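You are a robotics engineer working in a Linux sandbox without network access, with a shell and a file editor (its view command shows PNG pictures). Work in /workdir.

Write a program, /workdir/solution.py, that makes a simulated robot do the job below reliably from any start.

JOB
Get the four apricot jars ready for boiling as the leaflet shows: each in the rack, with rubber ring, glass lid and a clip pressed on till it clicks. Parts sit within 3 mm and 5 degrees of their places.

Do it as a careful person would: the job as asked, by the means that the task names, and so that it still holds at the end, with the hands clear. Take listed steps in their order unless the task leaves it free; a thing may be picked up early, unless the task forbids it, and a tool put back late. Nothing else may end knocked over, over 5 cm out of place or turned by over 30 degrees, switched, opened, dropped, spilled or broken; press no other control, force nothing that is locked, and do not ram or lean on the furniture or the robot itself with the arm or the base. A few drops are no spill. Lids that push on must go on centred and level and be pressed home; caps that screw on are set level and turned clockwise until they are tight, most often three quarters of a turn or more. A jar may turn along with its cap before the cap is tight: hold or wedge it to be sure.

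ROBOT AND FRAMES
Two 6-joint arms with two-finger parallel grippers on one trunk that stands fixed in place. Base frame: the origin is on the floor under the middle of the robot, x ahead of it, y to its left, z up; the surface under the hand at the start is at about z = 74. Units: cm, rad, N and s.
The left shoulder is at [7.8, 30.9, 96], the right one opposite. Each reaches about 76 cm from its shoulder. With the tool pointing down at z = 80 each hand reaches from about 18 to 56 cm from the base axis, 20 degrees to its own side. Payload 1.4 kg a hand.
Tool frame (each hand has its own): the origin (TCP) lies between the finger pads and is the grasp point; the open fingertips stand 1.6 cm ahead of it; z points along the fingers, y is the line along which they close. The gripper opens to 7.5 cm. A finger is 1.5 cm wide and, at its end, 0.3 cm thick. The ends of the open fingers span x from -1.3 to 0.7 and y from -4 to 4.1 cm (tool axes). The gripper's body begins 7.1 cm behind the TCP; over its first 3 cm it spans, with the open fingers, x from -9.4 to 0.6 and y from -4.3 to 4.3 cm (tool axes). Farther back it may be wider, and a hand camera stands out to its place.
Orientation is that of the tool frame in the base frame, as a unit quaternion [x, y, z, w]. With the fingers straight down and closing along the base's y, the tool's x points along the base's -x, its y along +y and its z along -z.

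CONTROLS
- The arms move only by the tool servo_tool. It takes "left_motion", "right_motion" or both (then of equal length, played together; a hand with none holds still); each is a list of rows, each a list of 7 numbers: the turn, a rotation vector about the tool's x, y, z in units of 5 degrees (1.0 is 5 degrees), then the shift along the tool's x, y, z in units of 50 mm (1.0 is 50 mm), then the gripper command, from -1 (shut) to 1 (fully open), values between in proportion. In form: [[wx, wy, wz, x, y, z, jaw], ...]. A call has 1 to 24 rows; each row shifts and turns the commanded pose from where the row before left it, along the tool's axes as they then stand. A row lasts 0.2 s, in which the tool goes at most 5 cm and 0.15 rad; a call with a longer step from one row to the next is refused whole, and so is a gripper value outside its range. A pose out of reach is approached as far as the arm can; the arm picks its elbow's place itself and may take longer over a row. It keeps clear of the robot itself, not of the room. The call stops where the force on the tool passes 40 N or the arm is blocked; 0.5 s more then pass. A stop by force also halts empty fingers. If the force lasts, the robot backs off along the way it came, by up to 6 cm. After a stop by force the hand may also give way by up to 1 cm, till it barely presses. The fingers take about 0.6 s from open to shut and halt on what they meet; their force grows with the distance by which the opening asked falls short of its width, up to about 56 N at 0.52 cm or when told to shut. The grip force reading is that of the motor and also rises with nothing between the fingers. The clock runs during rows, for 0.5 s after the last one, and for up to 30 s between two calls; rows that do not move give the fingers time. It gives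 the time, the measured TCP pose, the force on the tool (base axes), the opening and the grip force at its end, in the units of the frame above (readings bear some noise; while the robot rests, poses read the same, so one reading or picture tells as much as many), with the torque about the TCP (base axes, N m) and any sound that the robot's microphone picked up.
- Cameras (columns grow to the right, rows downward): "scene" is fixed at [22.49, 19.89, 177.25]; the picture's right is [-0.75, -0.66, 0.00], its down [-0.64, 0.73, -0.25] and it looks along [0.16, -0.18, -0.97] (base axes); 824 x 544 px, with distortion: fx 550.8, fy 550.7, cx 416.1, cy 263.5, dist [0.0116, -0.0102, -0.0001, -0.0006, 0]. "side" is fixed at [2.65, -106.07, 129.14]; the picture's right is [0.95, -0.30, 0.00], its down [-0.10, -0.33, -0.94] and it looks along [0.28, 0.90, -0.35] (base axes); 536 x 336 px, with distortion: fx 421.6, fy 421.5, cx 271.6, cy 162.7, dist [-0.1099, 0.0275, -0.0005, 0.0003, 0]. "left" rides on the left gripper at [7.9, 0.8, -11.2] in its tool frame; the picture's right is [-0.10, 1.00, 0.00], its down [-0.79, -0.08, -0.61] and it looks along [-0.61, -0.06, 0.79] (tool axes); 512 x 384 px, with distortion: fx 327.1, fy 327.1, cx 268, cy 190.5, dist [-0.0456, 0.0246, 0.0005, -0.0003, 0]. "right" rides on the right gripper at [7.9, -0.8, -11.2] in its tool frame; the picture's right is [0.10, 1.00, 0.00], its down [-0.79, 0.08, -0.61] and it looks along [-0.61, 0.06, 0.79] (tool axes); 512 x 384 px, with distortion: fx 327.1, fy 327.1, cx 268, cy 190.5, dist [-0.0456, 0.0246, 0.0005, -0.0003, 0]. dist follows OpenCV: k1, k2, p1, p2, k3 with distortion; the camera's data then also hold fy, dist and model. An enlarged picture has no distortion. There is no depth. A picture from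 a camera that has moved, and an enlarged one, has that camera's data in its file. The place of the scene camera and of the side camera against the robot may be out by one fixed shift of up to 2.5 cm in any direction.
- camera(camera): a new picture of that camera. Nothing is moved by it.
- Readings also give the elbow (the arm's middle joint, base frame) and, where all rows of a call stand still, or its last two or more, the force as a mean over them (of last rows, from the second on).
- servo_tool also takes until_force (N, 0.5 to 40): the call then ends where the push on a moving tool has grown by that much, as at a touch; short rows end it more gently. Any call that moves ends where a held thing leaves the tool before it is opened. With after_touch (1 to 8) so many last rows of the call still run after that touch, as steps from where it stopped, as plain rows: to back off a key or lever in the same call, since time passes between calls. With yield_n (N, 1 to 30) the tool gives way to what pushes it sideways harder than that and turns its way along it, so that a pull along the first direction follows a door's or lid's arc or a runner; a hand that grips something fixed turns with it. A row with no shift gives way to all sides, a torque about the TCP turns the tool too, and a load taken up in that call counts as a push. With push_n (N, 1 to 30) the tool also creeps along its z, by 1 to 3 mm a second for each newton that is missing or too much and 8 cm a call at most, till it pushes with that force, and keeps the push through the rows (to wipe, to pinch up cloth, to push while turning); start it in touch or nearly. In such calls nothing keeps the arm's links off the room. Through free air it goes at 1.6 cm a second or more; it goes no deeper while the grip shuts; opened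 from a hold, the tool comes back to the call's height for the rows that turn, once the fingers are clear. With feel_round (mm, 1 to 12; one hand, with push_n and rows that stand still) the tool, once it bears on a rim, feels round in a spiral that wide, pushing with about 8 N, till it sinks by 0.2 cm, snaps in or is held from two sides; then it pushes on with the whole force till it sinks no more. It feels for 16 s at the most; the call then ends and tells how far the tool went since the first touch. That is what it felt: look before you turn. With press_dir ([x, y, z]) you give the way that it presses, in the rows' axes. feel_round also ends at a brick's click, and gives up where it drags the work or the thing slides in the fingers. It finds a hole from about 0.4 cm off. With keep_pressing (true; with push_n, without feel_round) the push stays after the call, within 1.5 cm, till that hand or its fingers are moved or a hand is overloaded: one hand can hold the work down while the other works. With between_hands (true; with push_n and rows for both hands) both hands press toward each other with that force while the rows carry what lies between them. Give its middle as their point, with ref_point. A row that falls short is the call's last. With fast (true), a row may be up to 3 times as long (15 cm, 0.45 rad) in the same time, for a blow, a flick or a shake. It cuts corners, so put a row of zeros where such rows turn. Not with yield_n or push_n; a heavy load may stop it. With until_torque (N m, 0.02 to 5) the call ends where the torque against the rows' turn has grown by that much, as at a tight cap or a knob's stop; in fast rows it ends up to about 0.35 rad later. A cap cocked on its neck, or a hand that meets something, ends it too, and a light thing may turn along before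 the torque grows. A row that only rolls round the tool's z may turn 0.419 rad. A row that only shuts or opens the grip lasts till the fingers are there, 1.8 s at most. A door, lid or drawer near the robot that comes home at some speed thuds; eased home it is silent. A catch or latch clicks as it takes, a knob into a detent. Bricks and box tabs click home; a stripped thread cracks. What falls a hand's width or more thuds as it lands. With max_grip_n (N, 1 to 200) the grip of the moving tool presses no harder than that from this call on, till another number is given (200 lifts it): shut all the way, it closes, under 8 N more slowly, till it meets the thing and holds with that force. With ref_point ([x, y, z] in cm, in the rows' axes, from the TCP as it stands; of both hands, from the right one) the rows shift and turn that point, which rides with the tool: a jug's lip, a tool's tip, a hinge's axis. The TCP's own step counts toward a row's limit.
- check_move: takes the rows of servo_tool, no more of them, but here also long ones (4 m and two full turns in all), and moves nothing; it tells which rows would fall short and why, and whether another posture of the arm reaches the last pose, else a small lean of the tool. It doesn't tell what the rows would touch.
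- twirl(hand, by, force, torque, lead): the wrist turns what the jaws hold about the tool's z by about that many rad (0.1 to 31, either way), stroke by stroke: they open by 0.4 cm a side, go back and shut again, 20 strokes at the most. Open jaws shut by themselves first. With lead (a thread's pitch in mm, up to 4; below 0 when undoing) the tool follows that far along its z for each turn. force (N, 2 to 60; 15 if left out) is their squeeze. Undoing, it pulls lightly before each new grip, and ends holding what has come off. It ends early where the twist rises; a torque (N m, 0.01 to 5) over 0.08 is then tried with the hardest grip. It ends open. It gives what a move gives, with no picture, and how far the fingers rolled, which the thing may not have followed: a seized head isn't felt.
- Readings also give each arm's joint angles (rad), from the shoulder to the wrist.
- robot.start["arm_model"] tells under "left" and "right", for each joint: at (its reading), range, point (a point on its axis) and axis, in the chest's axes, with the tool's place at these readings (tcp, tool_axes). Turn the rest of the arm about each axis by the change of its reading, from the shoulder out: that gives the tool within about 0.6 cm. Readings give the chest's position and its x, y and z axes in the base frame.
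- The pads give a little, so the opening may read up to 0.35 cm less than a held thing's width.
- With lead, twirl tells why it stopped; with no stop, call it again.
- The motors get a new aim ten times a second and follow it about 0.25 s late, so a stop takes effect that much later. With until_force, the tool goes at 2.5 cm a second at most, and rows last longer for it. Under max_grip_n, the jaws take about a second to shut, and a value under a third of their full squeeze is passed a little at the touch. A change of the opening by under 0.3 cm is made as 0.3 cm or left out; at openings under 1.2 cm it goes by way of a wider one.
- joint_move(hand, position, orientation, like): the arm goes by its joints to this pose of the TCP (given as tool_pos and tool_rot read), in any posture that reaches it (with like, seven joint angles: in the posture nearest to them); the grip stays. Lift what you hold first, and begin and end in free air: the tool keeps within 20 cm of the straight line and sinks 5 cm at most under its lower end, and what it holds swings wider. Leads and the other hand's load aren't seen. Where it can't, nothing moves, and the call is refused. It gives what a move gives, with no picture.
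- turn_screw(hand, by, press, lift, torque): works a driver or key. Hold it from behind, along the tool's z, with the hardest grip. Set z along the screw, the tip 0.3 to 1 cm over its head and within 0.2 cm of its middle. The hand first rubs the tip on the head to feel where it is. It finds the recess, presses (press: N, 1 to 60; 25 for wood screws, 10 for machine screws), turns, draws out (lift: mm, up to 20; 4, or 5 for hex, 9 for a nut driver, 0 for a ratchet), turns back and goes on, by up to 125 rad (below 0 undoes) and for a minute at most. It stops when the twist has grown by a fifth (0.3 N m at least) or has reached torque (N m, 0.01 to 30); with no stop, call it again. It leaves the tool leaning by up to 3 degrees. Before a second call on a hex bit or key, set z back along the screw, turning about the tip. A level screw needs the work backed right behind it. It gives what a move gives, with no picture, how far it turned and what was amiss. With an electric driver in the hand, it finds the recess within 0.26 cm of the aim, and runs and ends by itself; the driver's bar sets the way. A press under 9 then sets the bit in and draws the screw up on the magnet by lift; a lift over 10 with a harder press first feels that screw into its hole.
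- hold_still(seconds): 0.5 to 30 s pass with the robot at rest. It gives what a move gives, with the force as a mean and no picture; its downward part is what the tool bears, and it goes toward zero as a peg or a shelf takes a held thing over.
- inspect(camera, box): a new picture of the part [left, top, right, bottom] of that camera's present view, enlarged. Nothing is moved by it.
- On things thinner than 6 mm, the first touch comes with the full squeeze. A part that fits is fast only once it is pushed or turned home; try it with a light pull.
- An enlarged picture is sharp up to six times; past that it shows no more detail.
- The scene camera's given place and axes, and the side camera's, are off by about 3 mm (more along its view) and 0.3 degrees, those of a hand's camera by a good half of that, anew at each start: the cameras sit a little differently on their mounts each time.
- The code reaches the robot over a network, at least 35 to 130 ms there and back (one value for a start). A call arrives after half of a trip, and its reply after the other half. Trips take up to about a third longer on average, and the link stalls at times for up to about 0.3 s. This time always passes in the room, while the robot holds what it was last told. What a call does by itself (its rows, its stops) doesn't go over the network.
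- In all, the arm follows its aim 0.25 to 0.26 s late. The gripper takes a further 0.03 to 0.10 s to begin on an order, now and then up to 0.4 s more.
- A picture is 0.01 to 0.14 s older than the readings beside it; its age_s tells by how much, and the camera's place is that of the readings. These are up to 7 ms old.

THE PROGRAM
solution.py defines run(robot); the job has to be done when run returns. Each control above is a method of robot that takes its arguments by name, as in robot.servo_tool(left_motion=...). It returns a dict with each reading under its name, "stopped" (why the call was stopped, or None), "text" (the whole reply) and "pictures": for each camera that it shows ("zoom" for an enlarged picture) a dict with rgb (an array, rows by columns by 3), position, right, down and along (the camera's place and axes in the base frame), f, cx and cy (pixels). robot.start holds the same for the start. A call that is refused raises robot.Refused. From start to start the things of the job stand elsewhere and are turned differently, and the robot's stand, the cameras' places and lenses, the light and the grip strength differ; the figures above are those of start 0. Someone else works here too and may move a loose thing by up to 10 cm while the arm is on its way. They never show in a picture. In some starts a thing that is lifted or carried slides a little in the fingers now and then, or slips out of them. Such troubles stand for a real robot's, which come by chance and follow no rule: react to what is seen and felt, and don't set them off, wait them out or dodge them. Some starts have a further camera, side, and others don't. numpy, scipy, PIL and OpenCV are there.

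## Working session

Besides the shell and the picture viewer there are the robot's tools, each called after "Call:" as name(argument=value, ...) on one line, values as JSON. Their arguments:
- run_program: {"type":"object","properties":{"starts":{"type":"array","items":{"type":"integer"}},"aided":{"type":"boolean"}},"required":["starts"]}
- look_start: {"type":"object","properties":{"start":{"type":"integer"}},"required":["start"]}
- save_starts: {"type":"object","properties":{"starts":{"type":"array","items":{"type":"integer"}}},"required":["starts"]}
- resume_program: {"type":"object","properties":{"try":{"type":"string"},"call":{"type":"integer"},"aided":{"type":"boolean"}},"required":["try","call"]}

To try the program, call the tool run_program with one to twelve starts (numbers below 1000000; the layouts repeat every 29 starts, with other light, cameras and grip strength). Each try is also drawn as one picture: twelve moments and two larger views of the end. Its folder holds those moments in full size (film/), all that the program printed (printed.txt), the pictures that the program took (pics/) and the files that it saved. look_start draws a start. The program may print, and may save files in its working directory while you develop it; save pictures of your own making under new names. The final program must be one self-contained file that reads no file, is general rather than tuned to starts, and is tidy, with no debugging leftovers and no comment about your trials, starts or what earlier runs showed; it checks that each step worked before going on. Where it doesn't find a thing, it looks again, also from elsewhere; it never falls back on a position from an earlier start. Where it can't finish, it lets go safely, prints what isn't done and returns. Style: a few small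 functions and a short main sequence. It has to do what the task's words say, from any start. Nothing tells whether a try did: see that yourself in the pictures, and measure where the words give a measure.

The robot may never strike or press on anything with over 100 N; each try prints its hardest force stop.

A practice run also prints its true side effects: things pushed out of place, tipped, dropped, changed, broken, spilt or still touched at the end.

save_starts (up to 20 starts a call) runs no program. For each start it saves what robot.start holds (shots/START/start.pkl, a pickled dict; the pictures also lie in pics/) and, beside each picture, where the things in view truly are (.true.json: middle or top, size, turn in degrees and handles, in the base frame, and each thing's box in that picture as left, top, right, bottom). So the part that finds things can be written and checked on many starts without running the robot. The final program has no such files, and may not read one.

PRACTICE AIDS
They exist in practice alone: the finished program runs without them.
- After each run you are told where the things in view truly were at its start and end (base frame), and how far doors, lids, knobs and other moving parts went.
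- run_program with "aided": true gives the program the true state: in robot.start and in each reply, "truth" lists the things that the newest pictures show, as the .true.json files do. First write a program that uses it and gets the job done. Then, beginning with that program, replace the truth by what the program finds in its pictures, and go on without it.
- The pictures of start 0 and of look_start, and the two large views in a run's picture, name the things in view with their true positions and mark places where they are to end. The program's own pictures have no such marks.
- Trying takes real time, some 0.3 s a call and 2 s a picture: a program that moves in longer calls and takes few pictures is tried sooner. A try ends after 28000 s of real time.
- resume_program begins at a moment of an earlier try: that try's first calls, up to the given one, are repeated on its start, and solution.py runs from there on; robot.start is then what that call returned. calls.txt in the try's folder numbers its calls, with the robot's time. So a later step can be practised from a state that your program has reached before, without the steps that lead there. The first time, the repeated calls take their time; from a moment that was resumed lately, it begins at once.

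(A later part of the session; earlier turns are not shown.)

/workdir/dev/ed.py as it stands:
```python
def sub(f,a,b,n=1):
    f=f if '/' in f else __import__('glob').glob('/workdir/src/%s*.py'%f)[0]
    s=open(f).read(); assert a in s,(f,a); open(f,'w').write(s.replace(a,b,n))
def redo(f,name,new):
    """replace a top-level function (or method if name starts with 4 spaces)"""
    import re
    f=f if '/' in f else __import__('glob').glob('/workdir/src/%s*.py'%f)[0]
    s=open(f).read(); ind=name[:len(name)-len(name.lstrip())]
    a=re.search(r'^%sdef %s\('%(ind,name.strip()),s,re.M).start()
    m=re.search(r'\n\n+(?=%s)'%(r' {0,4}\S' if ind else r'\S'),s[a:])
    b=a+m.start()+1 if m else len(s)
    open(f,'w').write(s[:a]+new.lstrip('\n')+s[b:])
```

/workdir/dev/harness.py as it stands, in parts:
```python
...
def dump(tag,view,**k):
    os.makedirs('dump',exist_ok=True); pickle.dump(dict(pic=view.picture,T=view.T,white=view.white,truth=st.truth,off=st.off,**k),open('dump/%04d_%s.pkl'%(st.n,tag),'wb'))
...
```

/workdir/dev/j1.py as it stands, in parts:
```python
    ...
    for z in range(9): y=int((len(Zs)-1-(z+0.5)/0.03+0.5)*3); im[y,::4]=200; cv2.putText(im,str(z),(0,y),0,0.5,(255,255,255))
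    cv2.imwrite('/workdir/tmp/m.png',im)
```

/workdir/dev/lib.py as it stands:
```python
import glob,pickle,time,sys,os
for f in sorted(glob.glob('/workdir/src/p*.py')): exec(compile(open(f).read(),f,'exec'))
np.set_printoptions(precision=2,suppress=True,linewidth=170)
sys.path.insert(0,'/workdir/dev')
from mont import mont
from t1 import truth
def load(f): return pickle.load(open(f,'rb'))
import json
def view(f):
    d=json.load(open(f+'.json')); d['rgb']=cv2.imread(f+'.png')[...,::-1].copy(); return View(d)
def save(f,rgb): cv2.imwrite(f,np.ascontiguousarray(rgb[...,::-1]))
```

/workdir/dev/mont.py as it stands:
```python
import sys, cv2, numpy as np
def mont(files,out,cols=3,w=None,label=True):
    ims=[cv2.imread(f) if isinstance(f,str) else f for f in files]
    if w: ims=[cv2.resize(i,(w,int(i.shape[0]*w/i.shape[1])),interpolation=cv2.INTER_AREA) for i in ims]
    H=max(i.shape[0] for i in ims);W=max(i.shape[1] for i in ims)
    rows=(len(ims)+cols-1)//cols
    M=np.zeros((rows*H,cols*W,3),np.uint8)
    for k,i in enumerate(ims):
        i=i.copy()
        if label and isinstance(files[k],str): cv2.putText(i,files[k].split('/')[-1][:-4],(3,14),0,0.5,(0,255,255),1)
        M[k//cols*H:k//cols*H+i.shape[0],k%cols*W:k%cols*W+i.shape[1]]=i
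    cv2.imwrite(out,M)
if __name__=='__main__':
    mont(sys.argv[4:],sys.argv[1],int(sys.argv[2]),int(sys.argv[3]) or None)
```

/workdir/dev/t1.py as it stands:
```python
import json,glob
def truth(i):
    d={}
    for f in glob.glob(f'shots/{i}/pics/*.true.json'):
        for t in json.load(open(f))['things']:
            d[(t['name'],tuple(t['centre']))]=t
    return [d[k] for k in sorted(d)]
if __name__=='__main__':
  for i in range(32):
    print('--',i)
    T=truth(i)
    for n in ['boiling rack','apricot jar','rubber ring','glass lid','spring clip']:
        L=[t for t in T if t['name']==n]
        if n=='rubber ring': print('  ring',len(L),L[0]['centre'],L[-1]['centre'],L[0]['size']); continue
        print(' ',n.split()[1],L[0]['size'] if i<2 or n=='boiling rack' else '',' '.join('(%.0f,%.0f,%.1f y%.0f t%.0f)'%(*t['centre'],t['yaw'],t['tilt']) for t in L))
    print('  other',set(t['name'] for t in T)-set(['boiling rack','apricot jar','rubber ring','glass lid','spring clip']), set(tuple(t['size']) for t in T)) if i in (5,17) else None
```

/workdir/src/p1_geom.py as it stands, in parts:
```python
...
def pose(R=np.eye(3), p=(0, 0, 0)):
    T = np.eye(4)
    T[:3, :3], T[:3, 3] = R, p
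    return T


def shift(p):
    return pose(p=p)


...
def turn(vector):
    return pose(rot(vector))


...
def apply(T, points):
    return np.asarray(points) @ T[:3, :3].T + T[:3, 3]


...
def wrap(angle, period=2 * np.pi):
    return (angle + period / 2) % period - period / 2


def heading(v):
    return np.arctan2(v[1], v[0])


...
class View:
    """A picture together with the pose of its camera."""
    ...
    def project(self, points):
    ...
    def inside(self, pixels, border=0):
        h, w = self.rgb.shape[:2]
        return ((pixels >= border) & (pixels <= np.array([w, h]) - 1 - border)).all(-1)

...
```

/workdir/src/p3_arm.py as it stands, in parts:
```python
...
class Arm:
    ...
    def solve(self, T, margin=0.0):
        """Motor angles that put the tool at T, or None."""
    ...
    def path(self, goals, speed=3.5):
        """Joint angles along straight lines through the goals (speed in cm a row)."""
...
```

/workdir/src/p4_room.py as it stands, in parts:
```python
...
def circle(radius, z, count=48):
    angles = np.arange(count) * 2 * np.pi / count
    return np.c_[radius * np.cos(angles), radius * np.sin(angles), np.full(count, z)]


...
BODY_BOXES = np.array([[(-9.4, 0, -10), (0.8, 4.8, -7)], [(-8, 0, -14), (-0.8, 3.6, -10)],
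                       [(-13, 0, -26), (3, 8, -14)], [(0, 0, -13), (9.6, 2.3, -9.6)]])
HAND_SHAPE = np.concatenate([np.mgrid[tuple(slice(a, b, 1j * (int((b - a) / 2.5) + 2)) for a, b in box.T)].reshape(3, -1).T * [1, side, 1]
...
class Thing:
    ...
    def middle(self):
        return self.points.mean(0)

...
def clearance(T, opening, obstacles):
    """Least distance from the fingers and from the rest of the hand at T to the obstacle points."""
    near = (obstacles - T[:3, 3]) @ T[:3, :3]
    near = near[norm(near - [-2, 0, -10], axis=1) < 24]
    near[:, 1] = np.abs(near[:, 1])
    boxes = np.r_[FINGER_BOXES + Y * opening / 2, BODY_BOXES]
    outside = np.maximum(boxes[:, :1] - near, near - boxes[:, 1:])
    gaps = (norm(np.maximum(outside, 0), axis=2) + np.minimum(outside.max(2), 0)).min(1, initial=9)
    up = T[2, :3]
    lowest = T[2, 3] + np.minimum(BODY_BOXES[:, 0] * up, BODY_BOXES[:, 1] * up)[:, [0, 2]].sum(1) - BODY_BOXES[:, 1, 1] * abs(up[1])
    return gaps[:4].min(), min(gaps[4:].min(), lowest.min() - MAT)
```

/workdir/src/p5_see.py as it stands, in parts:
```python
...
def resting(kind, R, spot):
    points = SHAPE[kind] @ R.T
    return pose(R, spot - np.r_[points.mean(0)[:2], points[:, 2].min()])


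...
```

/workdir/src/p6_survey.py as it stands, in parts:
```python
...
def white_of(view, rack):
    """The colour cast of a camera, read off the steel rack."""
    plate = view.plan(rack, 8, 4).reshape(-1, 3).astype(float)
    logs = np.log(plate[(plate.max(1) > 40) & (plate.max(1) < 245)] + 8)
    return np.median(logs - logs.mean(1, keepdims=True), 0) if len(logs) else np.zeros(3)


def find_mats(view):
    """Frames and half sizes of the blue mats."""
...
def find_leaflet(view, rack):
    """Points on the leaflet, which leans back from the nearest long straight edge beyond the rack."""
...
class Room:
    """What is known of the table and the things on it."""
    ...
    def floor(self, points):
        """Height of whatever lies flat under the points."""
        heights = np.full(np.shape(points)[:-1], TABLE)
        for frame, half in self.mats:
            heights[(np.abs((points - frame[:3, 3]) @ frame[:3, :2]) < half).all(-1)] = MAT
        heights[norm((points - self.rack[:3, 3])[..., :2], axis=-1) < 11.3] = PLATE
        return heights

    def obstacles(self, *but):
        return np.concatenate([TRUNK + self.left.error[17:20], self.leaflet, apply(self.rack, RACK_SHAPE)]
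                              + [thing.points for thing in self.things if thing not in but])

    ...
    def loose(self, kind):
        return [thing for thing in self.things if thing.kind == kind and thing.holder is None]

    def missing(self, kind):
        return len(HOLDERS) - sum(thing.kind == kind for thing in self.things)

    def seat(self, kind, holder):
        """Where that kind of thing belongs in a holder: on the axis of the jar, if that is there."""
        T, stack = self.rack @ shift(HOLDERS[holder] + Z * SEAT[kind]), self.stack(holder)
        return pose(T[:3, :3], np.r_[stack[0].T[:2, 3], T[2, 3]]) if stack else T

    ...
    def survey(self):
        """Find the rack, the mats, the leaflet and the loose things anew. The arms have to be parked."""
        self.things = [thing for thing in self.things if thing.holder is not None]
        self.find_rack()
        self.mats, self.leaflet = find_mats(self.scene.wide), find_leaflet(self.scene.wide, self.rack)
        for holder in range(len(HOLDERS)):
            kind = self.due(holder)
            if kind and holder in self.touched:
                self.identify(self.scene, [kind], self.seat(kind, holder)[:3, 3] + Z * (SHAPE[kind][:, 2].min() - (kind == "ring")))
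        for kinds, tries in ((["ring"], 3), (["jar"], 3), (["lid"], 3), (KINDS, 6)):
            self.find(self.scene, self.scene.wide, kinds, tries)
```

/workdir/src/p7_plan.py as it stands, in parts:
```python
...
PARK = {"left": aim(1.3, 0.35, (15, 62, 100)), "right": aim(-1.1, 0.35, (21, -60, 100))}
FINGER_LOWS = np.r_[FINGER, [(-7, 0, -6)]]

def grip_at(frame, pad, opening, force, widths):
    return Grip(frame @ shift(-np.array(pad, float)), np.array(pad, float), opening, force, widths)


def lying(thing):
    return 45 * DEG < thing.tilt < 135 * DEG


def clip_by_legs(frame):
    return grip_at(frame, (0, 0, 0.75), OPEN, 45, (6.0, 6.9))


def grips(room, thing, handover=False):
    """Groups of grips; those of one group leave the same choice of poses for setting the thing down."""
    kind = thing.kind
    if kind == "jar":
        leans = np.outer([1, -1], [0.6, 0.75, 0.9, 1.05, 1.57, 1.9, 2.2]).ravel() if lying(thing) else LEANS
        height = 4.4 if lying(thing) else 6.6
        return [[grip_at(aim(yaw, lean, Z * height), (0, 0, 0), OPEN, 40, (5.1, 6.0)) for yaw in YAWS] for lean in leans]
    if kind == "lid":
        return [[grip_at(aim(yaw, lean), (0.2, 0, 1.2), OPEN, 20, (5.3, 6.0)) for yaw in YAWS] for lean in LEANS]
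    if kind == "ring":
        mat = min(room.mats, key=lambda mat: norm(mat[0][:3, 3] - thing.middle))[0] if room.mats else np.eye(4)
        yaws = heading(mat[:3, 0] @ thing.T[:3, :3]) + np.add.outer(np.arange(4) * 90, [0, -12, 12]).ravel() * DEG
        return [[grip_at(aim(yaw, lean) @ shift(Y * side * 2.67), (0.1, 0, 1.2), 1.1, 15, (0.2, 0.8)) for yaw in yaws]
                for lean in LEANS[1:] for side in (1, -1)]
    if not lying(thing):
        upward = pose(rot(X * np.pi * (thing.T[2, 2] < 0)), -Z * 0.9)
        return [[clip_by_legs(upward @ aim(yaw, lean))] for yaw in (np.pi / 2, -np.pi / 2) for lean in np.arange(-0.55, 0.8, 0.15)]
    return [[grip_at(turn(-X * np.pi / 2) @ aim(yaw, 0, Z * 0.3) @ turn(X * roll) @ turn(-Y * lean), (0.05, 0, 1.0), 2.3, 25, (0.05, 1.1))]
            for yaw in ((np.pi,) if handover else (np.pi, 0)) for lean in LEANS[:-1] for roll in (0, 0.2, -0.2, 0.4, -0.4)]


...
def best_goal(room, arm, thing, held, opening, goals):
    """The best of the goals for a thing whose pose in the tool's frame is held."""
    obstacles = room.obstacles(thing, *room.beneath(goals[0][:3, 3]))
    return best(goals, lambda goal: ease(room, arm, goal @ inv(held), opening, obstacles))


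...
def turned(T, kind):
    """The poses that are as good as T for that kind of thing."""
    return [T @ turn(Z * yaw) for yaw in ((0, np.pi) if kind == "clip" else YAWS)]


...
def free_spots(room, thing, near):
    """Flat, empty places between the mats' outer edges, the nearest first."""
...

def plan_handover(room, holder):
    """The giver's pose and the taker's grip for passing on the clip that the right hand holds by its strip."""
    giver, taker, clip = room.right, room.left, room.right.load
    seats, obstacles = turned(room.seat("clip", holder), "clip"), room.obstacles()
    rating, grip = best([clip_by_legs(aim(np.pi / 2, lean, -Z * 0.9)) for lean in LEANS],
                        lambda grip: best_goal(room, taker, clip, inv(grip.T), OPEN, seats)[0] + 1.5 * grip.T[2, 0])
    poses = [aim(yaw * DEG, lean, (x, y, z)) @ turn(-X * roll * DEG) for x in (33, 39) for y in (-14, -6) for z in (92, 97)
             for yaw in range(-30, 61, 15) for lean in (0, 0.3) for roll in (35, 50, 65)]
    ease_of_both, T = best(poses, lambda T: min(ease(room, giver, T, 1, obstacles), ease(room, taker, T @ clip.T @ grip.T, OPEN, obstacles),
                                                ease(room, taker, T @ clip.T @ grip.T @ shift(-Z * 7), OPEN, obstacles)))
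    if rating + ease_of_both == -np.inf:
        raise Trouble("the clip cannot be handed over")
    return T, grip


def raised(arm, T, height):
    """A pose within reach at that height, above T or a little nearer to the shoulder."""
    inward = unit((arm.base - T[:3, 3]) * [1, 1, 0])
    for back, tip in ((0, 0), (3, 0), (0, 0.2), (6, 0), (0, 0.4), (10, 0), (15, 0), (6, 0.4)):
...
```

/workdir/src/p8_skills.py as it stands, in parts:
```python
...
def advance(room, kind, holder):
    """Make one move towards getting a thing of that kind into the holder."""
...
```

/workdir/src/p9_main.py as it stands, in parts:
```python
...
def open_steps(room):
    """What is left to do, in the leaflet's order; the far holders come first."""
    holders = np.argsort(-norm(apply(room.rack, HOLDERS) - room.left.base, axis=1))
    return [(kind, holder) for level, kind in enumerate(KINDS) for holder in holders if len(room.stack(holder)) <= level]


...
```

```bash
cd /workdir/dev; cat > /workdir/dev/py <<'E'
#!/bin/bash
cd /workdir; OMP_NUM_THREADS=1 OPENBLAS_NUM_THREADS=1 PYTHONPATH=/workdir/dev exec python "$@"
E
chmod +x py; cat > stub.sh <<'E'
#!/bin/bash
cat > /workdir/solution.py <<F
import os; os.environ['OMP_NUM_THREADS']='1'; os.environ['OPENBLAS_NUM_THREADS']='1'
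import sys; sys.path.insert(0,'/workdir/dev')
import harness
def run(robot): harness.$1
F
/workdir/dev/py -c "import solution" && echo stub ok
E
chmod +x stub.sh; ./py /tmp/e.py && echo edits ok
cat > dry.py <<'E'
# ideal-arm dry run of the whole job
import lib, builtins
from lib import *
G=lib.__dict__
out=[]
def P(*a): out.append(' '.join(str(x) for x in a))
def lean_of(T): return 'yaw %.0f lean %.0f'%(wrap(heading(T[:3,1])-np.pi/2)/DEG,np.arccos(-T[2,2])/DEG)
class Rob: pass
def make(i,seed=0):
    rng=np.random.default_rng(100*seed+i)
    rb=Rob(); rb.start=load(f'shots/{i}/start.pkl'); r=Room(rb); T=truth(i)
    f='/workdir/tmp/fix%d.pkl'%i
    rk=[t for t in T if 'rack' in t['name']][0]; r.rack=pose(rot(Z*rk['yaw']*DEG),(*rk['centre'][:2],PLATE))
    if not os.path.exists(f):
        w=View(rb.start['pictures']['scene']); jr=[t for t in json.load(open(f'shots/{i}/pics/000_scene.true.json'))['things'] if t['name'].split()[-1] in ('ring','lid')]
        fit_=least_squares(lambda x:(View(w.picture,shift(x)@w.given).project(np.array([t['centre'] for t in jr]))-np.array([np.reshape(t['box'],(2,2)).mean(0) for t in jr])).ravel(),np.zeros(3))
        w.T=shift(fit_.x)@w.given; w.white=white_of(w,r.rack)
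        pickle.dump((find_mats(w),find_leaflet(w,r.rack)),open(f,'wb'))
    r.mats,r.leaflet=load(f)
    for t in T:
        k=t['name'].split()[-1]
        if k=='rack': continue
        R=rot(Z*t['yaw']*DEG)
        if k=='clip': R=R@rot(X*t['tilt']*DEG*rng.choice([-1,1]))
        elif t['tilt']>45: R=R@rot(X*t['tilt']*DEG*rng.choice([-1,1]))
        elif t['tilt']>3:
            c=np.array(t['centre']); m=min(r.mats,key=lambda m:norm(m[0][:3,3]-c)); q=(c-m[0][:3,3])@m[0][:3,:2]; ax=np.argmax(np.abs(q)-m[1]); o=m[0][:3,ax]*np.sign(q[ax]); R=rot(np.cross(Z,o)*t['tilt']*DEG)
        r.things.append(Thing(k,resting(k,R,np.r_[t['centre'][:2],t['foot_top_z'][0]]),1.0))
    while r.missing('clip'):
        c=r.loose('clip')[0].middle+np.r_[rng.uniform(-5,25),rng.uniform(-10,10),0]; c[2]=r.floor(c)
        th=Thing('clip',resting('clip',rot(Z*rng.uniform(0,7))@rot(X*np.pi/2),c),1.0)
        if cKDTree(r.obstacles()).query(th.points)[0].min()>3 and c[0]<60 and c[1]>-38 and np.ptp(r.floor(th.points))==0: r.things.append(th)
    r.pegs=[t.points for t in r.loose('ring')]
    for a in (r.left,r.right): a.u=a.solve(PARK[a.side]); a.unsure=False
    return r
N=collections.Counter()
def follow(s,path,**k):
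    N['rows']+=len(path); N['calls']+=1+len(path)//24
    if len(path): s.u=np.array(path[-1])
    return False
def jaws(s,w,force=200,rows=1): N['calls']+=1; s.asked=w; s.width=w if w else s.want
Arm.follow=follow; Arm.jaws=jaws; Arm.resync=lambda s: None; Arm.send=lambda s,*a,**k: False
_th=G['take_hold']
def take_hold(room,arm,thing,grip): arm.want=np.mean(grip.widths); _th(room,arm,thing,grip)
G['take_hold']=take_hold
def locate(arm,kind,T,*a,**k):
    N['calls']+=1; v=View(arm.wide.picture,arm.T@arm.mount); s=v.inside(v.project(Thing(kind,T).points)).mean()
    if s<0.7 and kind!='jar' or s<0.3: P('   poor view',sys._getframe(1).f_code.co_name,kind,'%.2f'%s)
    return Thing(kind,T,1.0)
G['locate']=locate; G['check_load']=lambda arm: N.update(['calls']); G['press']=lambda *a: True
G['sight_rack']=lambda room,arm,*a,**k: (arm.T@arm.mount,None); Room.survey=lambda s: None
_pl=G['plan']
def plan(room,k,h):
    m=_pl(room,k,h); N['moves']+=1
    if V: P(k,h,m.arm.side,m.thing.middle.round(0),'t%.0f'%(m.thing.tilt/DEG),lean_of(m.thing.T@m.grip.T),'r%.1f'%m.rating,*(() if m.goal is None else ('to',m.goal[:3,3].round(0),lean_of(m.goal@m.grip.T))))
    return m
G['plan']=plan
V=os.environ.get('V')
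def job(i,seed=0):
    N.clear(); r=make(i,seed); t0=time.time()
    while open_steps(r) and N['moves']<40:
        k,h=open_steps(r)[0]; n=len(open_steps(r))
        try: advance(r,k,h)
        except Trouble as e:
            import traceback; tb=[f.name for f in traceback.extract_tb(sys.exc_info()[2])][2:]
            P('  !',k,h,e,'/'.join(tb),[t.middle.round(0) for t in r.loose(k)] if 'taken' in str(e) else '')
            for o in (r.scene,r.left,r.right): o.robot=None
            pickle.dump(r,open('/workdir/tmp/fail%d_%s.pkl'%(i,k),'wb'))
            th=r.left.load or r.right.load
            if th: r.things.append(th)
            else: th=r.loose(k)[0]
            r.settle(th,h)
            for a in (r.left,r.right): a.u=a.solve(PARK[a.side]); a.load=None
    builtins.print('--',i,dict(N),'%.0fs'%(time.time()-t0),*['\n'+o for o in out],flush=True); out.clear()
if __name__=='__main__':
    for i in [int(a) for a in sys.argv[1:]]: job(i,int(os.environ.get('SEED',0)))
E
cat > dryall.sh <<'E'
#!/bin/bash
L=${@:-$(seq 0 28)}
echo $L | tr ' ' '\n' | xargs -P2 -n3 /workdir/dev/py dev/dry.py 2>&1 | sed 's/\[ */[/g; s/  */ /g; s/ \]/]/g; s/array//g' | cut -c1-220
E
chmod +x dryall.sh; time ./dryall.sh
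```

```text
edits ok
Traceback (most recent call last):
 File "/workdir/dev/dry.py", line 2, in <module>
 import lib, builtins
 File "/workdir/dev/lib.py", line 2, in <module>
 for f in sorted(glob.glob('/workdir/src/p*.py')): exec(compile(open(f).read(),f,'exec'))
 ~~~~^^^^^^^^^^^^^^^^^^^^^^^^^^^^^^^^^^
 File "/workdir/src/p1_geom.py", line 5, in <module>
 import cv2
ModuleNotFoundError: No module named 'cv2'
Traceback (most recent call last):
 File "/workdir/dev/dry.py", line 2, in <module>
 import lib, builtins
 File "/workdir/dev/lib.py", line 2, in <module>
 for f in sorted(glob.glob('/workdir/src/p*.py')): exec(compile(open(f).read(),f,'exec'))
 ~~~~^^^^^^^^^^^^^^^^^^^^^^^^^^^^^^^^^^
 File "/workdir/src/p1_geom.py", line 5, in <module>
 import cv2
ModuleNotFoundError: No module named 'cv2'
Traceback (most recent call last):
 File "/workdir/dev/dry.py", line 2, in <module>
 import lib, builtins
 File "/workdir/dev/lib.py", line 2, in <module>
 for f in sorted(glob.glob('/workdir/src/p*.py')): exec(compile(open(f).read(),f,'exec'))
 ~~~~^^^^^^^^^^^^^^^^^^^^^^^^^^^^^^^^^^
 File "/workdir/src/p1_geom.py", line 5, in <module>
 import cv2
ModuleNotFoundError: No module named 'cv2'
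Traceback (most recent call last):
 File "/workdir/dev/dry.py", line 2, in <module>
 import lib, builtins
 File "/workdir/dev/lib.py", line 2, in <module>
 for f in sorted(glob.glob('/workdir/src/p*.py')): exec(compile(open(f).read(),f,'exec'))
 ~~~~^^^^^^^^^^^^^^^^^^^^^^^^^^^^^^^^^^
 File "/workdir/src/p1_geom.py", line 5, in <module>
 import cv2
ModuleNotFoundError: No module named 'cv2'
Traceback (most recent call last):
 File "/workdir/dev/dry.py", line 2, in <module>
 import lib, builtins
 File "/workdir/dev/lib.py", line 2, in <module>
 for f in sorted(glob.glob('/workdir/src/p*.py')): exec(compile(open(f).read(),f,'exec'))
 ~~~~^^^^^^^^^^^^^^^^^^^^^^^^^^^^^^^^^^
 File "/workdir/src/p1_geom.py", line 5, in <module>
 import cv2
ModuleNotFoundError: No module named 'cv2'
Traceback (most recent call last):
 File "/workdir/dev/dry.py", line 2, in <module>
 import lib, builtins
 File "/workdir/dev/lib.py", line 2, in <module>
 for f in sorted(glob.glob('/workdir/src/p*.py')): exec(compile(open(f).read(),f,'exec'))
 ~~~~^^^^^^^^^^^^^^^^^^^^^^^^^^^^^^^^^^
 File "/workdir/src/p1_geom.py", line 5, in <module>
 import cv2
ModuleNotFoundError: No module named 'cv2'
Traceback (most recent call last):
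 File "/workdir/dev/dry.py", line 2, in <module>
 import lib, builtins
 File "/workdir/dev/lib.py", line 2, in <module>
 for f in sorted(glob.glob('/workdir/src/p*.py')): exec(compile(open(f).read(),f,'exec'))
 ~~~~^^^^^^^^^^^^^^^^^^^^^^^^^^^^^^^^^^
 File "/workdir/src/p1_geom.py", line 5, in <module>
 import cv2
ModuleNotFoundError: No module named 'cv2'
Traceback (most recent call last):
 File "/workdir/dev/dry.py", line 2, in <module>
 import lib, builtins
 File "/workdir/dev/lib.py", line 2, in <module>
 for f in sorted(glob.glob('/workdir/src/p*.py')): exec(compile(open(f).read(),f,'exec'))
 ~~~~^^^^^^^^^^^^^^^^^^^^^^^^^^^^^^^^^^
 File "/workdir/src/p1_geom.py", line 5, in <module>
 import cv2
ModuleNotFoundError: No module named 'cv2'
Traceback (most recent call last):
 File "/workdir/dev/dry.py", line 2, in <module>
 import lib, builtins
 File "/workdir/dev/lib.py", line 2, in <module>
 for f in sorted(glob.glob('/workdir/src/p*.py')): exec(compile(open(f).read(),f,'exec'))
 ~~~~^^^^^^^^^^^^^^^^^^^^^^^^^^^^^^^^^^
 File "/workdir/src/p1_geom.py", line 5, in <module>
 import cv2
ModuleNotFoundError: No module named 'cv2'
Traceback (most recent call last):
 File "/workdir/dev/dry.py", line 2, in <module>
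 import lib, builtins
 File "/workdir/dev/lib.py", line 2, in <module>
 for f in sorted(glob.glob('/workdir/src/p*.py')): exec(compile(open(f).read(),f,'exec'))
 ~~~~^^^^^^^^^^^^^^^^^^^^^^^^^^^^^^^^^^
 File "/workdir/src/p1_geom.py", line 5, in <module>
 import cv2
ModuleNotFoundError: No module named 'cv2'
real	0m0.200s
user	0m0.279s
sys	0m0.087s
```

```bash
cd /workdir/dev; sed -i 's#PYTHONPATH=/workdir/dev#PYTHONPATH=/workdir/dev:$PYTHONPATH#' py; ./py dev/dry.py 1 2>&1 | tail -8 && time ./dryall.sh | head -90
```

```text
-- 1 {'moves': 16, 'calls': 335, 'rows': 1456} 9s 
  ! clip 0 no clip can be taken plan/plan [array([ 39., -10.,  76.])]
-- 3 {'moves': 15, 'calls': 279, 'rows': 1095} 7s 
 ! lid 0 no lid can be taken plan/plan [([75., -22., 75.])] 
 ! clip 3 the left hand has no clear way hand_over/travel 
 ! clip 1 the left hand has no clear way hand_over/travel 
 ! clip 2 no clip can be taken plan/plan [([48., -33., 75.]), ([56., -25., 76.])] 
 ! clip 0 no clip can be taken plan/plan [([56., -25., 76.])]
-- 0 {'moves': 19, 'calls': 395, 'rows': 1972} 12s 
 ! clip 0 no clip can be taken plan/plan [([50., -28., 75.])]
-- 4 {'moves': 18, 'calls': 390, 'rows': 1905} 11s
-- 1 {'moves': 16, 'calls': 335, 'rows': 1456} 9s 
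 ! clip 0 no clip can be taken plan/plan [([39., -10., 76.])]
-- 5 {'moves': 17, 'calls': 334, 'rows': 1442} 10s 
 ! clip 2 the left hand has no clear way hand_over/travel 
 ! clip 1 no clip can be taken plan/plan [([40., -24., 76.])]
-- 2 {'moves': 16, 'calls': 339, 'rows': 1458} 10s 
 poor view true_seat ring 0.61 
 ! clip 0 no clip can be taken plan/plan [([48., -28., 75.])]
-- 6 {'moves': 16, 'calls': 334, 'rows': 1506} 10s 
 ! lid 0 no lid can be taken plan/plan [([61., -11., 75.])] 
 ! clip 0 no clip can be taken plan/plan [([26., -15., 76.])]
-- 9 {'moves': 17, 'calls': 322, 'rows': 1299} 8s 
 ! clip 3 the left hand has no clear way hand_over/travel 
 ! clip 1 the left hand has no clear way hand_over/travel 
 ! clip 0 no clip can be taken plan/plan [([39., -31., 75.])]
-- 10 {'moves': 17, 'calls': 308, 'rows': 1215} 8s 
 poor view true_seat ring 0.64 
 poor view true_seat ring 0.66 
 ! clip 3 the clip cannot be handed over hand_over/plan_handover 
 ! clip 1 the left hand has no clear way hand_over/travel 
 ! clip 2 the left hand has no clear way hand_over/travel 
 ! clip 0 no clip can be taken plan/plan [([60., -24., 76.])]
-- 7 {'moves': 18, 'calls': 383, 'rows': 1730} 10s
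-- 11 {'moves': 14, 'calls': 263, 'rows': 1027} 9s 
 ! clip 3 the left hand has no clear way hand_over/travel 
 ! clip 1 no clip can be taken plan/plan [([34., -31., 75.]), ([38., -19., 76.]), ([63., -21., 75.])] 
 ! clip 2 no clip can be taken plan/plan [([38., -19., 76.]), ([63., -21., 75.])] 
 ! clip 0 no clip can be taken plan/plan [([63., -21., 75.])]
-- 8 {'moves': 15, 'calls': 291, 'rows': 1166} 9s 
 ! clip 3 the left hand has no clear way hand_over/travel 
 ! clip 2 no clip can be taken plan/plan [([41., -22., 75.]), ([44., -14., 76.])] 
 ! clip 0 no clip can be taken plan/plan [([44., -14., 76.])]
-- 12 {'moves': 17, 'calls': 329, 'rows': 1416} 10s 
 ! clip 3 the left hand has no clear way hand_over/travel 
 ! clip 1 the left hand has no clear way hand_over/travel 
 ! clip 0 no clip can be taken plan/plan [([42., -30., 75.])]
-- 15 {'moves': 16, 'calls': 314, 'rows': 1230} 8s 
 poor view true_seat ring 0.66 
 ! lid 1 no lid can be taken plan/plan [([68., -12., 75.])] 
 ! clip 2 the clip cannot be handed over hand_over/plan_handover 
 ! clip 3 the left hand has no clear way hand_over/travel 
-- 13 {'moves': 19, 'calls': 371, 'rows': 1636} 11s 
 ! clip 0 the left hand has no clear way hand_over/travel 
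 ! clip 3 no clip can be taken plan/plan [([28., -27., 75.])]
-- 16 {'moves': 19, 'calls': 400, 'rows': 1937} 13s
-- 17 {'moves': 17, 'calls': 328, 'rows': 1344} 9s 
 ! clip 3 the left hand has no clear way hand_over/travel 
 ! clip 1 the left hand has no clear way hand_over/travel 
 ! clip 0 no clip can be taken plan/plan [([60., -32., 75.])]
-- 14 {'moves': 16, 'calls': 334, 'rows': 1461} 12s 
 ! clip 0 no clip can be taken plan/plan [([27., -16., 76.])]
-- 21 {'moves': 14, 'calls': 291, 'rows': 1164} 8s 
 poor view true_seat ring 0.64 
 ! clip 2 no clip can be taken plan/plan [([37., -15., 76.]), ([67., -16., 75.])] 
 ! clip 0 no clip can be taken plan/plan [([67., -16., 75.])]
-- 18 {'moves': 16, 'calls': 324, 'rows': 1484} 12s 
 poor view true_seat ring 0.57 
 ! clip 2 no clip can be taken plan/plan [([39., -18., 76.]), ([61., -21., 75.])] 
 ! clip 0 no clip can be taken plan/plan [([61., -21., 75.])]
-- 19 {'moves': 12, 'calls': 231, 'rows': 760} 7s 
 ! lid 0 no lid can be taken plan/plan [([67., 1., 75.])] 
 ! clip 3 the left hand has no clear way hand_over/travel 
 ! clip 1 no clip can be taken plan/plan [([47., -14., 75.]), ([47., -5., 76.]), ([55., -15., 75.])] 
 ! clip 2 no clip can be taken plan/plan [([47., -5., 76.]), ([55., -15., 75.])] 
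 ! clip 0 no clip can be taken plan/plan [([55., -15., 75.])]
-- 22 {'moves': 19, 'calls': 384, 'rows': 1867} 13s 
 ! clip 0 no clip can be taken plan/plan [([34., -24., 75.])]
-- 20 {'moves': 14, 'calls': 275, 'rows': 1099} 9s 
 ! clip 2 the left hand has no clear way hand_over/travel 
 ! clip 0 no clip can be taken plan/plan [([42., -13., 76.]), ([45., -22., 75.])] 
 ! clip 1 no clip can be taken plan/plan [([45., -22., 75.])]
-- 23 {'moves': 13, 'calls': 248, 'rows': 927} 11s 
 ! lid 0 no lid can be taken plan/plan [([54., 1., 75.])] 
 ! clip 1 the clip cannot be set down as it is held set_down/carry 
 ! clip 2 no clip can be taken plan/plan [([19., -7., 75.]), ([40., -8., 76.])] 
 ! clip 0 no clip can be taken plan/plan [([40., -8., 76.])]
-- 24 {'moves': 14, 'calls': 291, 'rows': 1179} 10s 
 poor view true_seat ring 0.62 
 ! clip 3 no clip can be taken plan/plan [([28., -24., 75.]), ([35., -13., 76.])] 
 ! clip 2 no clip can be taken plan/plan [([35., -13., 76.])]
-- 27 {'moves': 13, 'calls': 273, 'rows': 1102} 11s 
real	2m29.203s
user	4m51.854s
sys	0m0.780s
```

```bash
cd /workdir; cat > dev/why.py <<'E'
from lib import *
import lib
def why(room,arm,T,opening,obstacles):
    u=arm.solve(T,0.05)
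    if u is None:
        u=arm.solve(T,-9); return 'far' if u is None else 'j%d'%np.argmin(np.minimum(u-LOWEST,HIGHEST-u))
    tips=apply(T,np.concatenate([(FINGER_LOWS+Y*opening/2)*[1,s,1] for s in (1,-1)])); f,b=clearance(T,opening,obstacles); h=(tips[:,2]-room.floor(tips)).min()
    return 'fingers' if f<0.25 else 'body' if b<0.8 else 'height' if h<-0.55 else 'ok'
ims=[]
def draw(r,tag):
    im=np.full((420,520,3),255,np.uint8); P=lambda p:(int(260-(p[1]-5)*4.5),int(420-(p[0]-10)*5*0.9))
    for fr,h in r.mats: cv2.fillConvexPoly(im,np.array([P(p) for p in apply(fr,np.array([(1,1,0),(1,-1,0),(-1,-1,0),(-1,1,0)])*np.r_[h,0])]),(255,220,190))
    for p in r.obstacles():
        if p[2]<90: cv2.circle(im,P(p),1,(0,0,0) if p[2]<78 else (150,150,150),-1)
    return im,P
if __name__=='__main__':
  for a in sys.argv[1:]:
    i,k=a.split('_'); r=load('/workdir/tmp/fail%s.pkl'%a); im,P=draw(r,a)
    for th in r.loose(k):
        for arm in (r.left,r.right):
            obs=r.obstacles(th); print(a,th.middle.round(1),'t%.0f'%(th.tilt/DEG),arm.side,dict(collections.Counter(why(r,arm,th.T@g.T,g.opening,obs) for G in grips(r,th) for g in G)))
        sp=list(itertools.islice(free_spots(r,th,(38,-22) if k=='clip' else (37,0)),5)); print('   spots',np.round(sp).tolist())
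        for s in sp: cv2.circle(im,P(s),4,(0,0,255),-1)
    cv2.putText(im,a,(5,20),0,0.7,(0,0,255),2); ims.append(im)
  mont(ims,'/workdir/tmp/m.png',3)
E
dev/py dev/why.py 3_lid 6_lid 15_lid 19_lid 23_lid 1_clip
```

```text
3_lid [ 75.4 -22.1  74.7] t0 left {'far': 216}
3_lid [ 75.4 -22.1  74.7] t0 right {'far': 216}
   spots [[38.0, 0.0, 74.0], [38.0, -6.0, 74.0], [38.0, 6.0, 74.0], [41.0, 11.0, 74.0], [38.0, 16.0, 74.0]]
6_lid [ 61.2 -11.4  74.7] t0 left {'far': 214, 'fingers': 1, 'j2': 1}
6_lid [ 61.2 -11.4  74.7] t0 right {'far': 176, 'fingers': 39, 'j2': 1}
   spots [[34.0, 4.0, 74.0], [36.0, -6.0, 75.0], [42.0, -6.0, 75.0], [30.0, -6.0, 75.0], [28.0, 4.0, 74.0]]
15_lid [ 67.8 -11.9  75. ] t9 left {'far': 216}
15_lid [ 67.8 -11.9  75. ] t9 right {'far': 213, 'ok': 3}
   spots [[36.0, -2.0, 74.0], [40.0, -7.0, 74.0], [36.0, 12.0, 74.0], [42.0, -16.0, 75.0], [48.0, -16.0, 75.0]]
19_lid [66.7  1.1 75.4] t13 left {'far': 216}
19_lid [66.7  1.1 75.4] t13 right {'far': 216}
   spots [[40.0, 0.0, 75.0], [44.0, 4.0, 75.0], [50.0, 4.0, 75.0], [38.0, 14.0, 74.0], [44.0, 14.0, 74.0]]
23_lid [54.   1.1 74.7] t0 left {'j5': 5, 'far': 157, 'j2': 3, 'fingers': 45, 'body': 6}
23_lid [54.   1.1 74.7] t0 right {'far': 167, 'j2': 4, 'fingers': 29, 'body': 16}
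   spots [[36.0, 0.0, 75.0], [32.0, -2.0, 75.0], [44.0, 0.0, 75.0], [28.0, 0.0, 75.0], [26.0, 10.0, 74.0]]
1_clip [38.7 -9.9 75.6] t90 left {'far': 80}
1_clip [38.7 -9.9 75.6] t90 right {'far': 73, 'j3': 7}
   spots [[38.0, -10.0, 75.0], [44.0, -10.0, 75.0], [35.0, -6.0, 75.0], [41.0, -6.0, 75.0], [50.0, -10.0, 75.0]]
```

View /workdir/tmp/m.png

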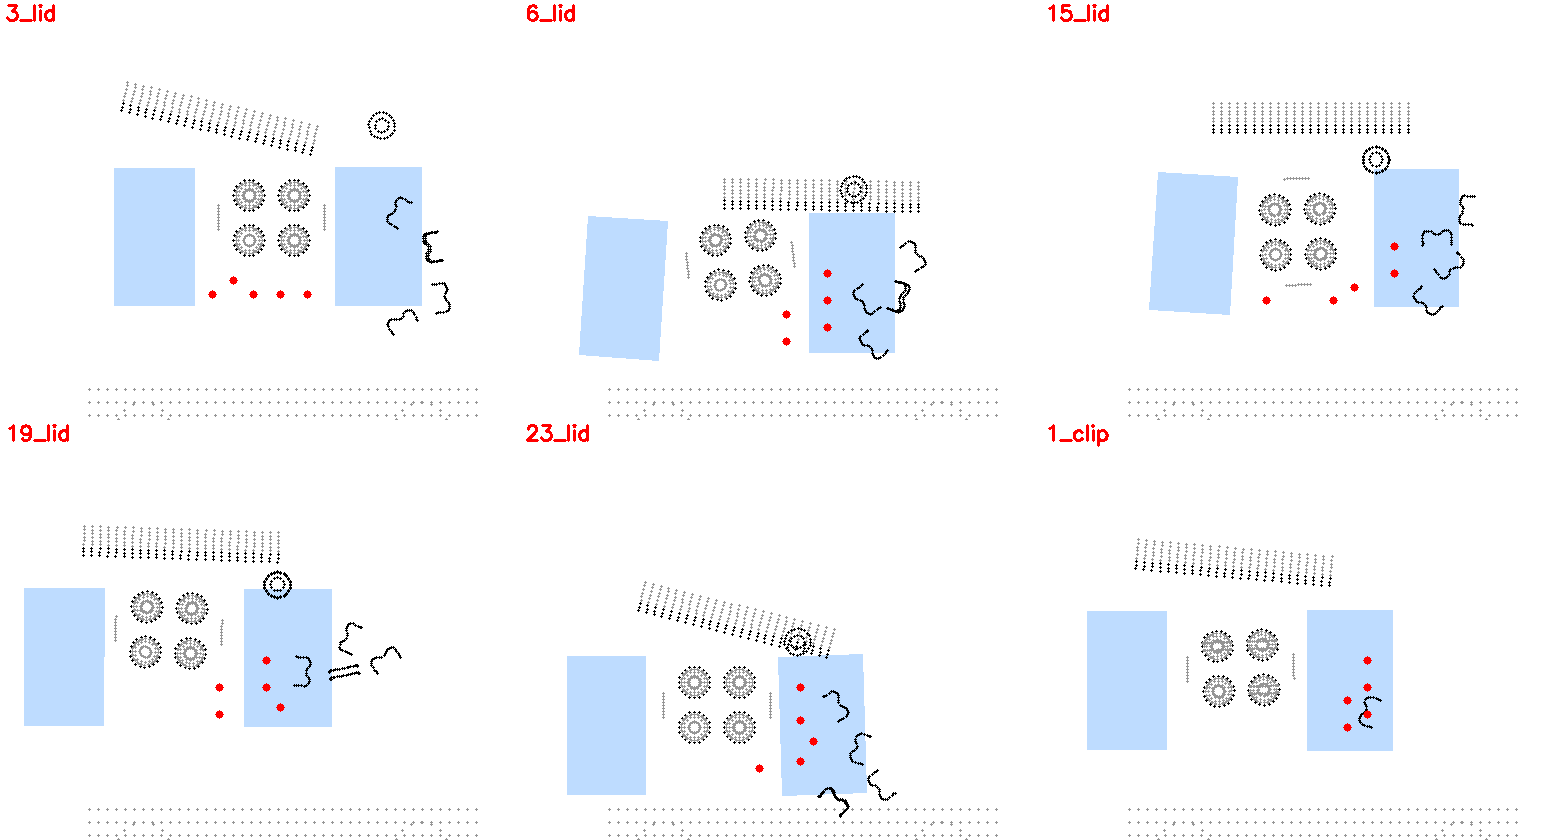

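```bash
cd /workdir; sed -i "s/if k=='clip': R=R@rot(X\*t\['tilt'\]\*DEG\*rng.choice(\[-1,1\]))/if k=='clip': R=rot(Z*np.pi*rng.integers(2))@R@rot(X*t['tilt']*DEG)/" dev/dry.py
cat > dev/lf.py <<'E'
from lib import *
def wide(i):
    st=load(f'shots/{i}/start.pkl'); w=View(st['pictures']['scene']); T=truth(i)
    rk=[t for t in T if 'rack' in t['name']][0]; rack=pose(rot(Z*rk['yaw']*DEG),(*rk['centre'][:2],PLATE))
    jr=[t for t in json.load(open(f'shots/{i}/pics/000_scene.true.json'))['things'] if t['name'].split()[-1] in ('ring','lid')]
    f=least_squares(lambda x:(View(w.picture,shift(x)@w.given).project(np.array([t['centre'] for t in jr]))-np.array([np.reshape(t['box'],(2,2)).mean(0) for t in jr])).ravel(),np.zeros(3))
    w.T=shift(f.x)@w.given; w.white=white_of(w,rack); return w,rack
if __name__=='__main__':
    ims=[]
    for i in [int(a) for a in sys.argv[1:]]:
        w,rack=wide(i); L=find_leaflet(w,rack); fr=pose(rot(-Z*np.pi/2),(70,rack[1,3],TABLE))
        im=np.ascontiguousarray(w.plan(fr,(42,22),4)[::-1,:,::-1])
        for p in L[L[:,2]<TABLE+0.1]:
            q=apply(inv(fr),p); cv2.circle(im,(int((q[0]+42)*4),int((22-q[1])*4)),2,(0,0,255),-1)
        cv2.putText(im,str(i),(5,20),0,0.7,(0,255,255),2); ims.append(im)
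    mont(ims,'/workdir/tmp/m.jpg',5)
E
dev/py dev/lf.py $(seq 0 29)
```

```text
(no output)
```

View /workdir/tmp/m.jpg

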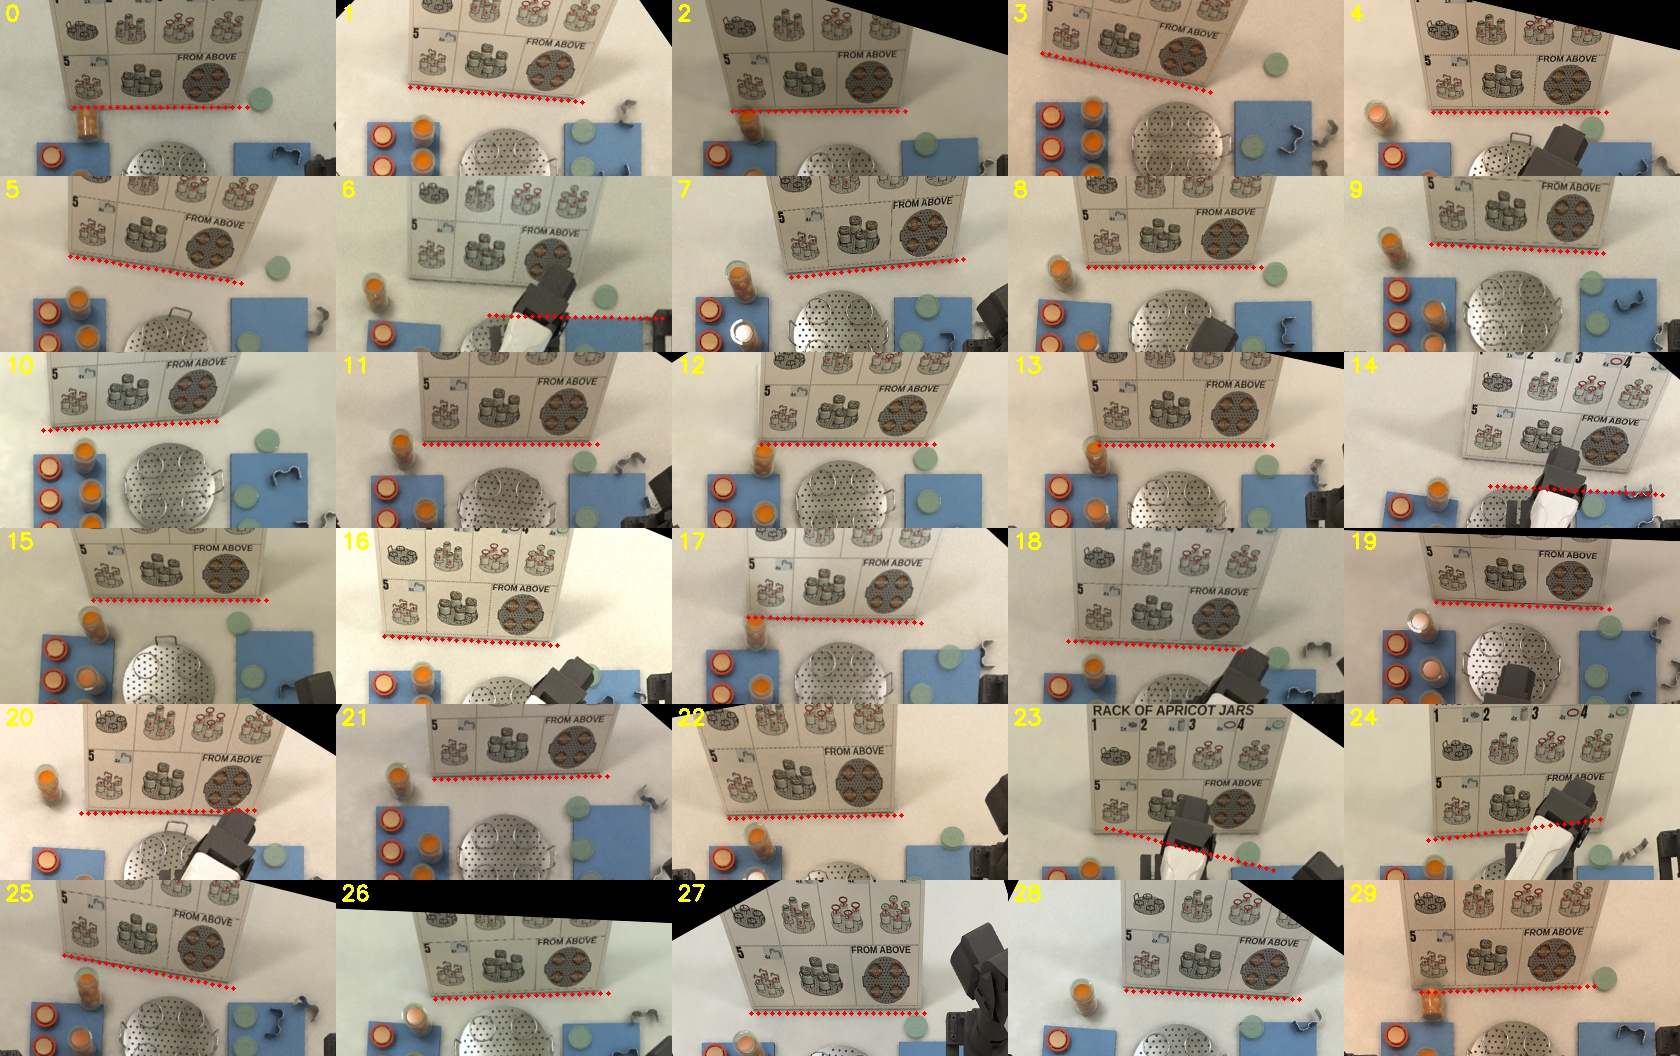

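```bash
cd /workdir; cat > /tmp/e.py <<'E'
from ed import *
sub('/workdir/dev/dry.py','''    r.mats,r.leaflet=load(f)
''','''    r.mats,r.leaflet=load(f)
    fix={6:(65.5,2,-2),14:(63.7,-9,-5),23:(59.7,0,-2),24:(57.7,1,0)}.get(i)
    if fix: r.leaflet=apply(pose(rot(Z*fix[2]*DEG),(fix[0],r.rack[1,3]+fix[1],TABLE)),[(0.45*z,y,z) for z in np.arange(0,30,1.8) for y in np.arange(-22,23,1.8)])
''')
sub('p6','''        self.mats, self.leaflet = find_mats(self.scene.wide), find_leaflet(self.scene.wide, self.rack)
''','''        if not self.mats:
            self.mats, self.leaflet = find_mats(self.scene.wide), find_leaflet(self.scene.wide, self.rack)
''')
sub('p4','[(0, 0, -13), (9.6, 2.3, -9.6)]','[(0, 0, -13), (9.6, 2.3, -9.8)]')
sub('p4','lowest.min() - MAT)','lowest.min() - MAT + 0.4)')
sub('p7','''(5.3, 6.0)) for yaw in YAWS] for lean in LEANS]''','''(5.3, 6.0)) for yaw in YAWS]
                for lean in np.r_[LEANS[:-2], 0.7:1.1:0.03]]''')
sub('p7','''    if not lying(thing):
        upward = pose(rot(X * np.pi * (thing.T[2, 2] < 0)), -Z * 0.9)
        return [[clip_by_legs(upward @ aim(yaw, lean))] for yaw in (np.pi / 2, -np.pi / 2) for lean in np.arange(-0.55, 0.8, 0.15)]
    return [[grip_at(turn(-X * np.pi / 2) @ aim(yaw, 0, Z * 0.3) @ turn(X * roll) @ turn(-Y * lean), (0.05, 0, 1.0), 2.3, 25, (0.05, 1.1))]
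            for yaw in ((np.pi,) if handover else (np.pi, 0)) for lean in LEANS[:-1] for roll in (0, 0.2, -0.2, 0.4, -0.4)]
''','''    upward = turn(X * np.round(np.arctan2(*thing.T[2, 1:3]) / (np.pi / 2)) * -np.pi / 2)
    if not handover:
        return [[clip_by_legs(upward @ aim(yaw, lean))] for yaw in (np.pi / 2, -np.pi / 2) for lean in np.arange(-0.35, 0.8, 0.1)]
    pad, opening, widths = ((0.05, 0, 0.7), 2.3, (0.05, 1.1)) if lying(thing) else ((0.05, 0, 1.15), 3.5, (1.2, 1.9))
    return [[grip_at(upward @ aim(yaw, 0) @ turn(X * roll) @ turn(-Y * lean), pad, opening, 25, widths)]
            for yaw in (0, np.pi) for lean in np.arange(-0.15, 0.8, 0.1) for roll in (0, 0.2, -0.2, 0.4, -0.4)]
''')
redo('p7','plan_handover','''
def plan_handover(room, holder):
    """The giver's pose and the taker's grip for passing on the clip that the right hand holds by its middle."""
    giver, taker, clip = room.right, room.left, room.right.load
    seats, obstacles, hand = turned(room.seat("clip", holder), "clip"), room.obstacles(), apply(inv(clip.T), HAND_SHAPE)
    takes = [(best_goal(room, taker, clip, inv(grip.T), OPEN, seats)[0] + 1.5 * grip.T[2, 0], grip)
             for grip in [clip_by_legs(aim(yaw, lean)) for yaw in (np.pi / 2, -np.pi / 2) for lean in LEANS]]
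    takes = [(rating, grip) for rating, grip in takes if rating > -np.inf and np.all(np.array(clearance(grip.T, OPEN, hand)) > (0.3, 1.5))]
    options = []
    for place, yaw, tilt in itertools.product(MEETING_PLACES, YAWS, np.arange(-90, 91, 15) * DEG):
        T = pose(rot(Z * yaw) @ rot(X * tilt), place)
        if giver.solve(T @ inv(clip.T), 0.15) is not None:
            for rating, grip in takes:
                angles = [taker.solve(shift(Z * up) @ T @ grip.T, 0.15) for up in (0, HOVER)]
                if all(u is not None for u in angles):
                    options.append((rating, T, grip))
    return options
''')
sub('p7','''    return grip_at(frame, (0, 0, 0.75), OPEN, 45, (6.0, 6.9))''','''    return grip_at(shift(-Z * 0.9) @ frame, (0, 0, 0.75), OPEN, 45, (6.0, 6.9))''')
sub('p7','FINGER_LOWS =','MEETING_PLACES = list(itertools.product((33, 39), (-9, -1), (93, 99)))\nFINGER_LOWS =')
E
dev/py /tmp/e.py; cat > dev/h2.py <<'E'
from dry import *
r=make(7)
for k in KINDS[:3]:
    for h in range(4): r.settle(r.loose(k)[0],h)
r.things=[t for t in r.things if t.kind!='clip']
r.floor=r.floor
for name,R in (('lying',rot(X*np.pi/2)),('upside',rot(X*np.pi))):
  for yaw in (0,np.pi):
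    for lean in (-0.1,0.2,0.5,0.75):
        up=pose(R.T); g=up@aim(yaw,0)@turn(-Y*lean)@shift(-Z*0.7); r.right.load=Thing('clip',inv(g)); t0=time.time()
        O=plan_handover(r,0); d=collections.defaultdict(list)
        for rt,T,gr in O: d[round(np.arccos(-gr.T[2,2]),2)].append(np.arccos(-(T@gr.T)[2,2])/DEG)
        print(name,round(yaw),lean,len(O),{k:(len(v),round(min(v))) for k,v in sorted(d.items())},'%.1fs'%(time.time()-t0))
E
dev/py dev/h2.py | sed 's/np.float64//g'
```

```text
lying 0 -0.1 0 {} 0.2s
lying 0 0.2 0 {} 0.2s
lying 0 0.5 0 {} 0.2s
lying 0 0.75 0 {} 0.2s
lying 3 -0.1 0 {} 0.2s
lying 3 0.2 0 {} 0.2s
lying 3 0.5 0 {} 0.2s
lying 3 0.75 0 {} 0.2s
upside 0 -0.1 0 {} 0.2s
upside 0 0.2 0 {} 0.2s
upside 0 0.5 0 {} 0.2s
upside 0 0.75 0 {} 0.2s
upside 3 -0.1 0 {} 0.2s
upside 3 0.2 0 {} 0.2s
upside 3 0.5 0 {} 0.2s
upside 3 0.75 0 {} 0.2s
```

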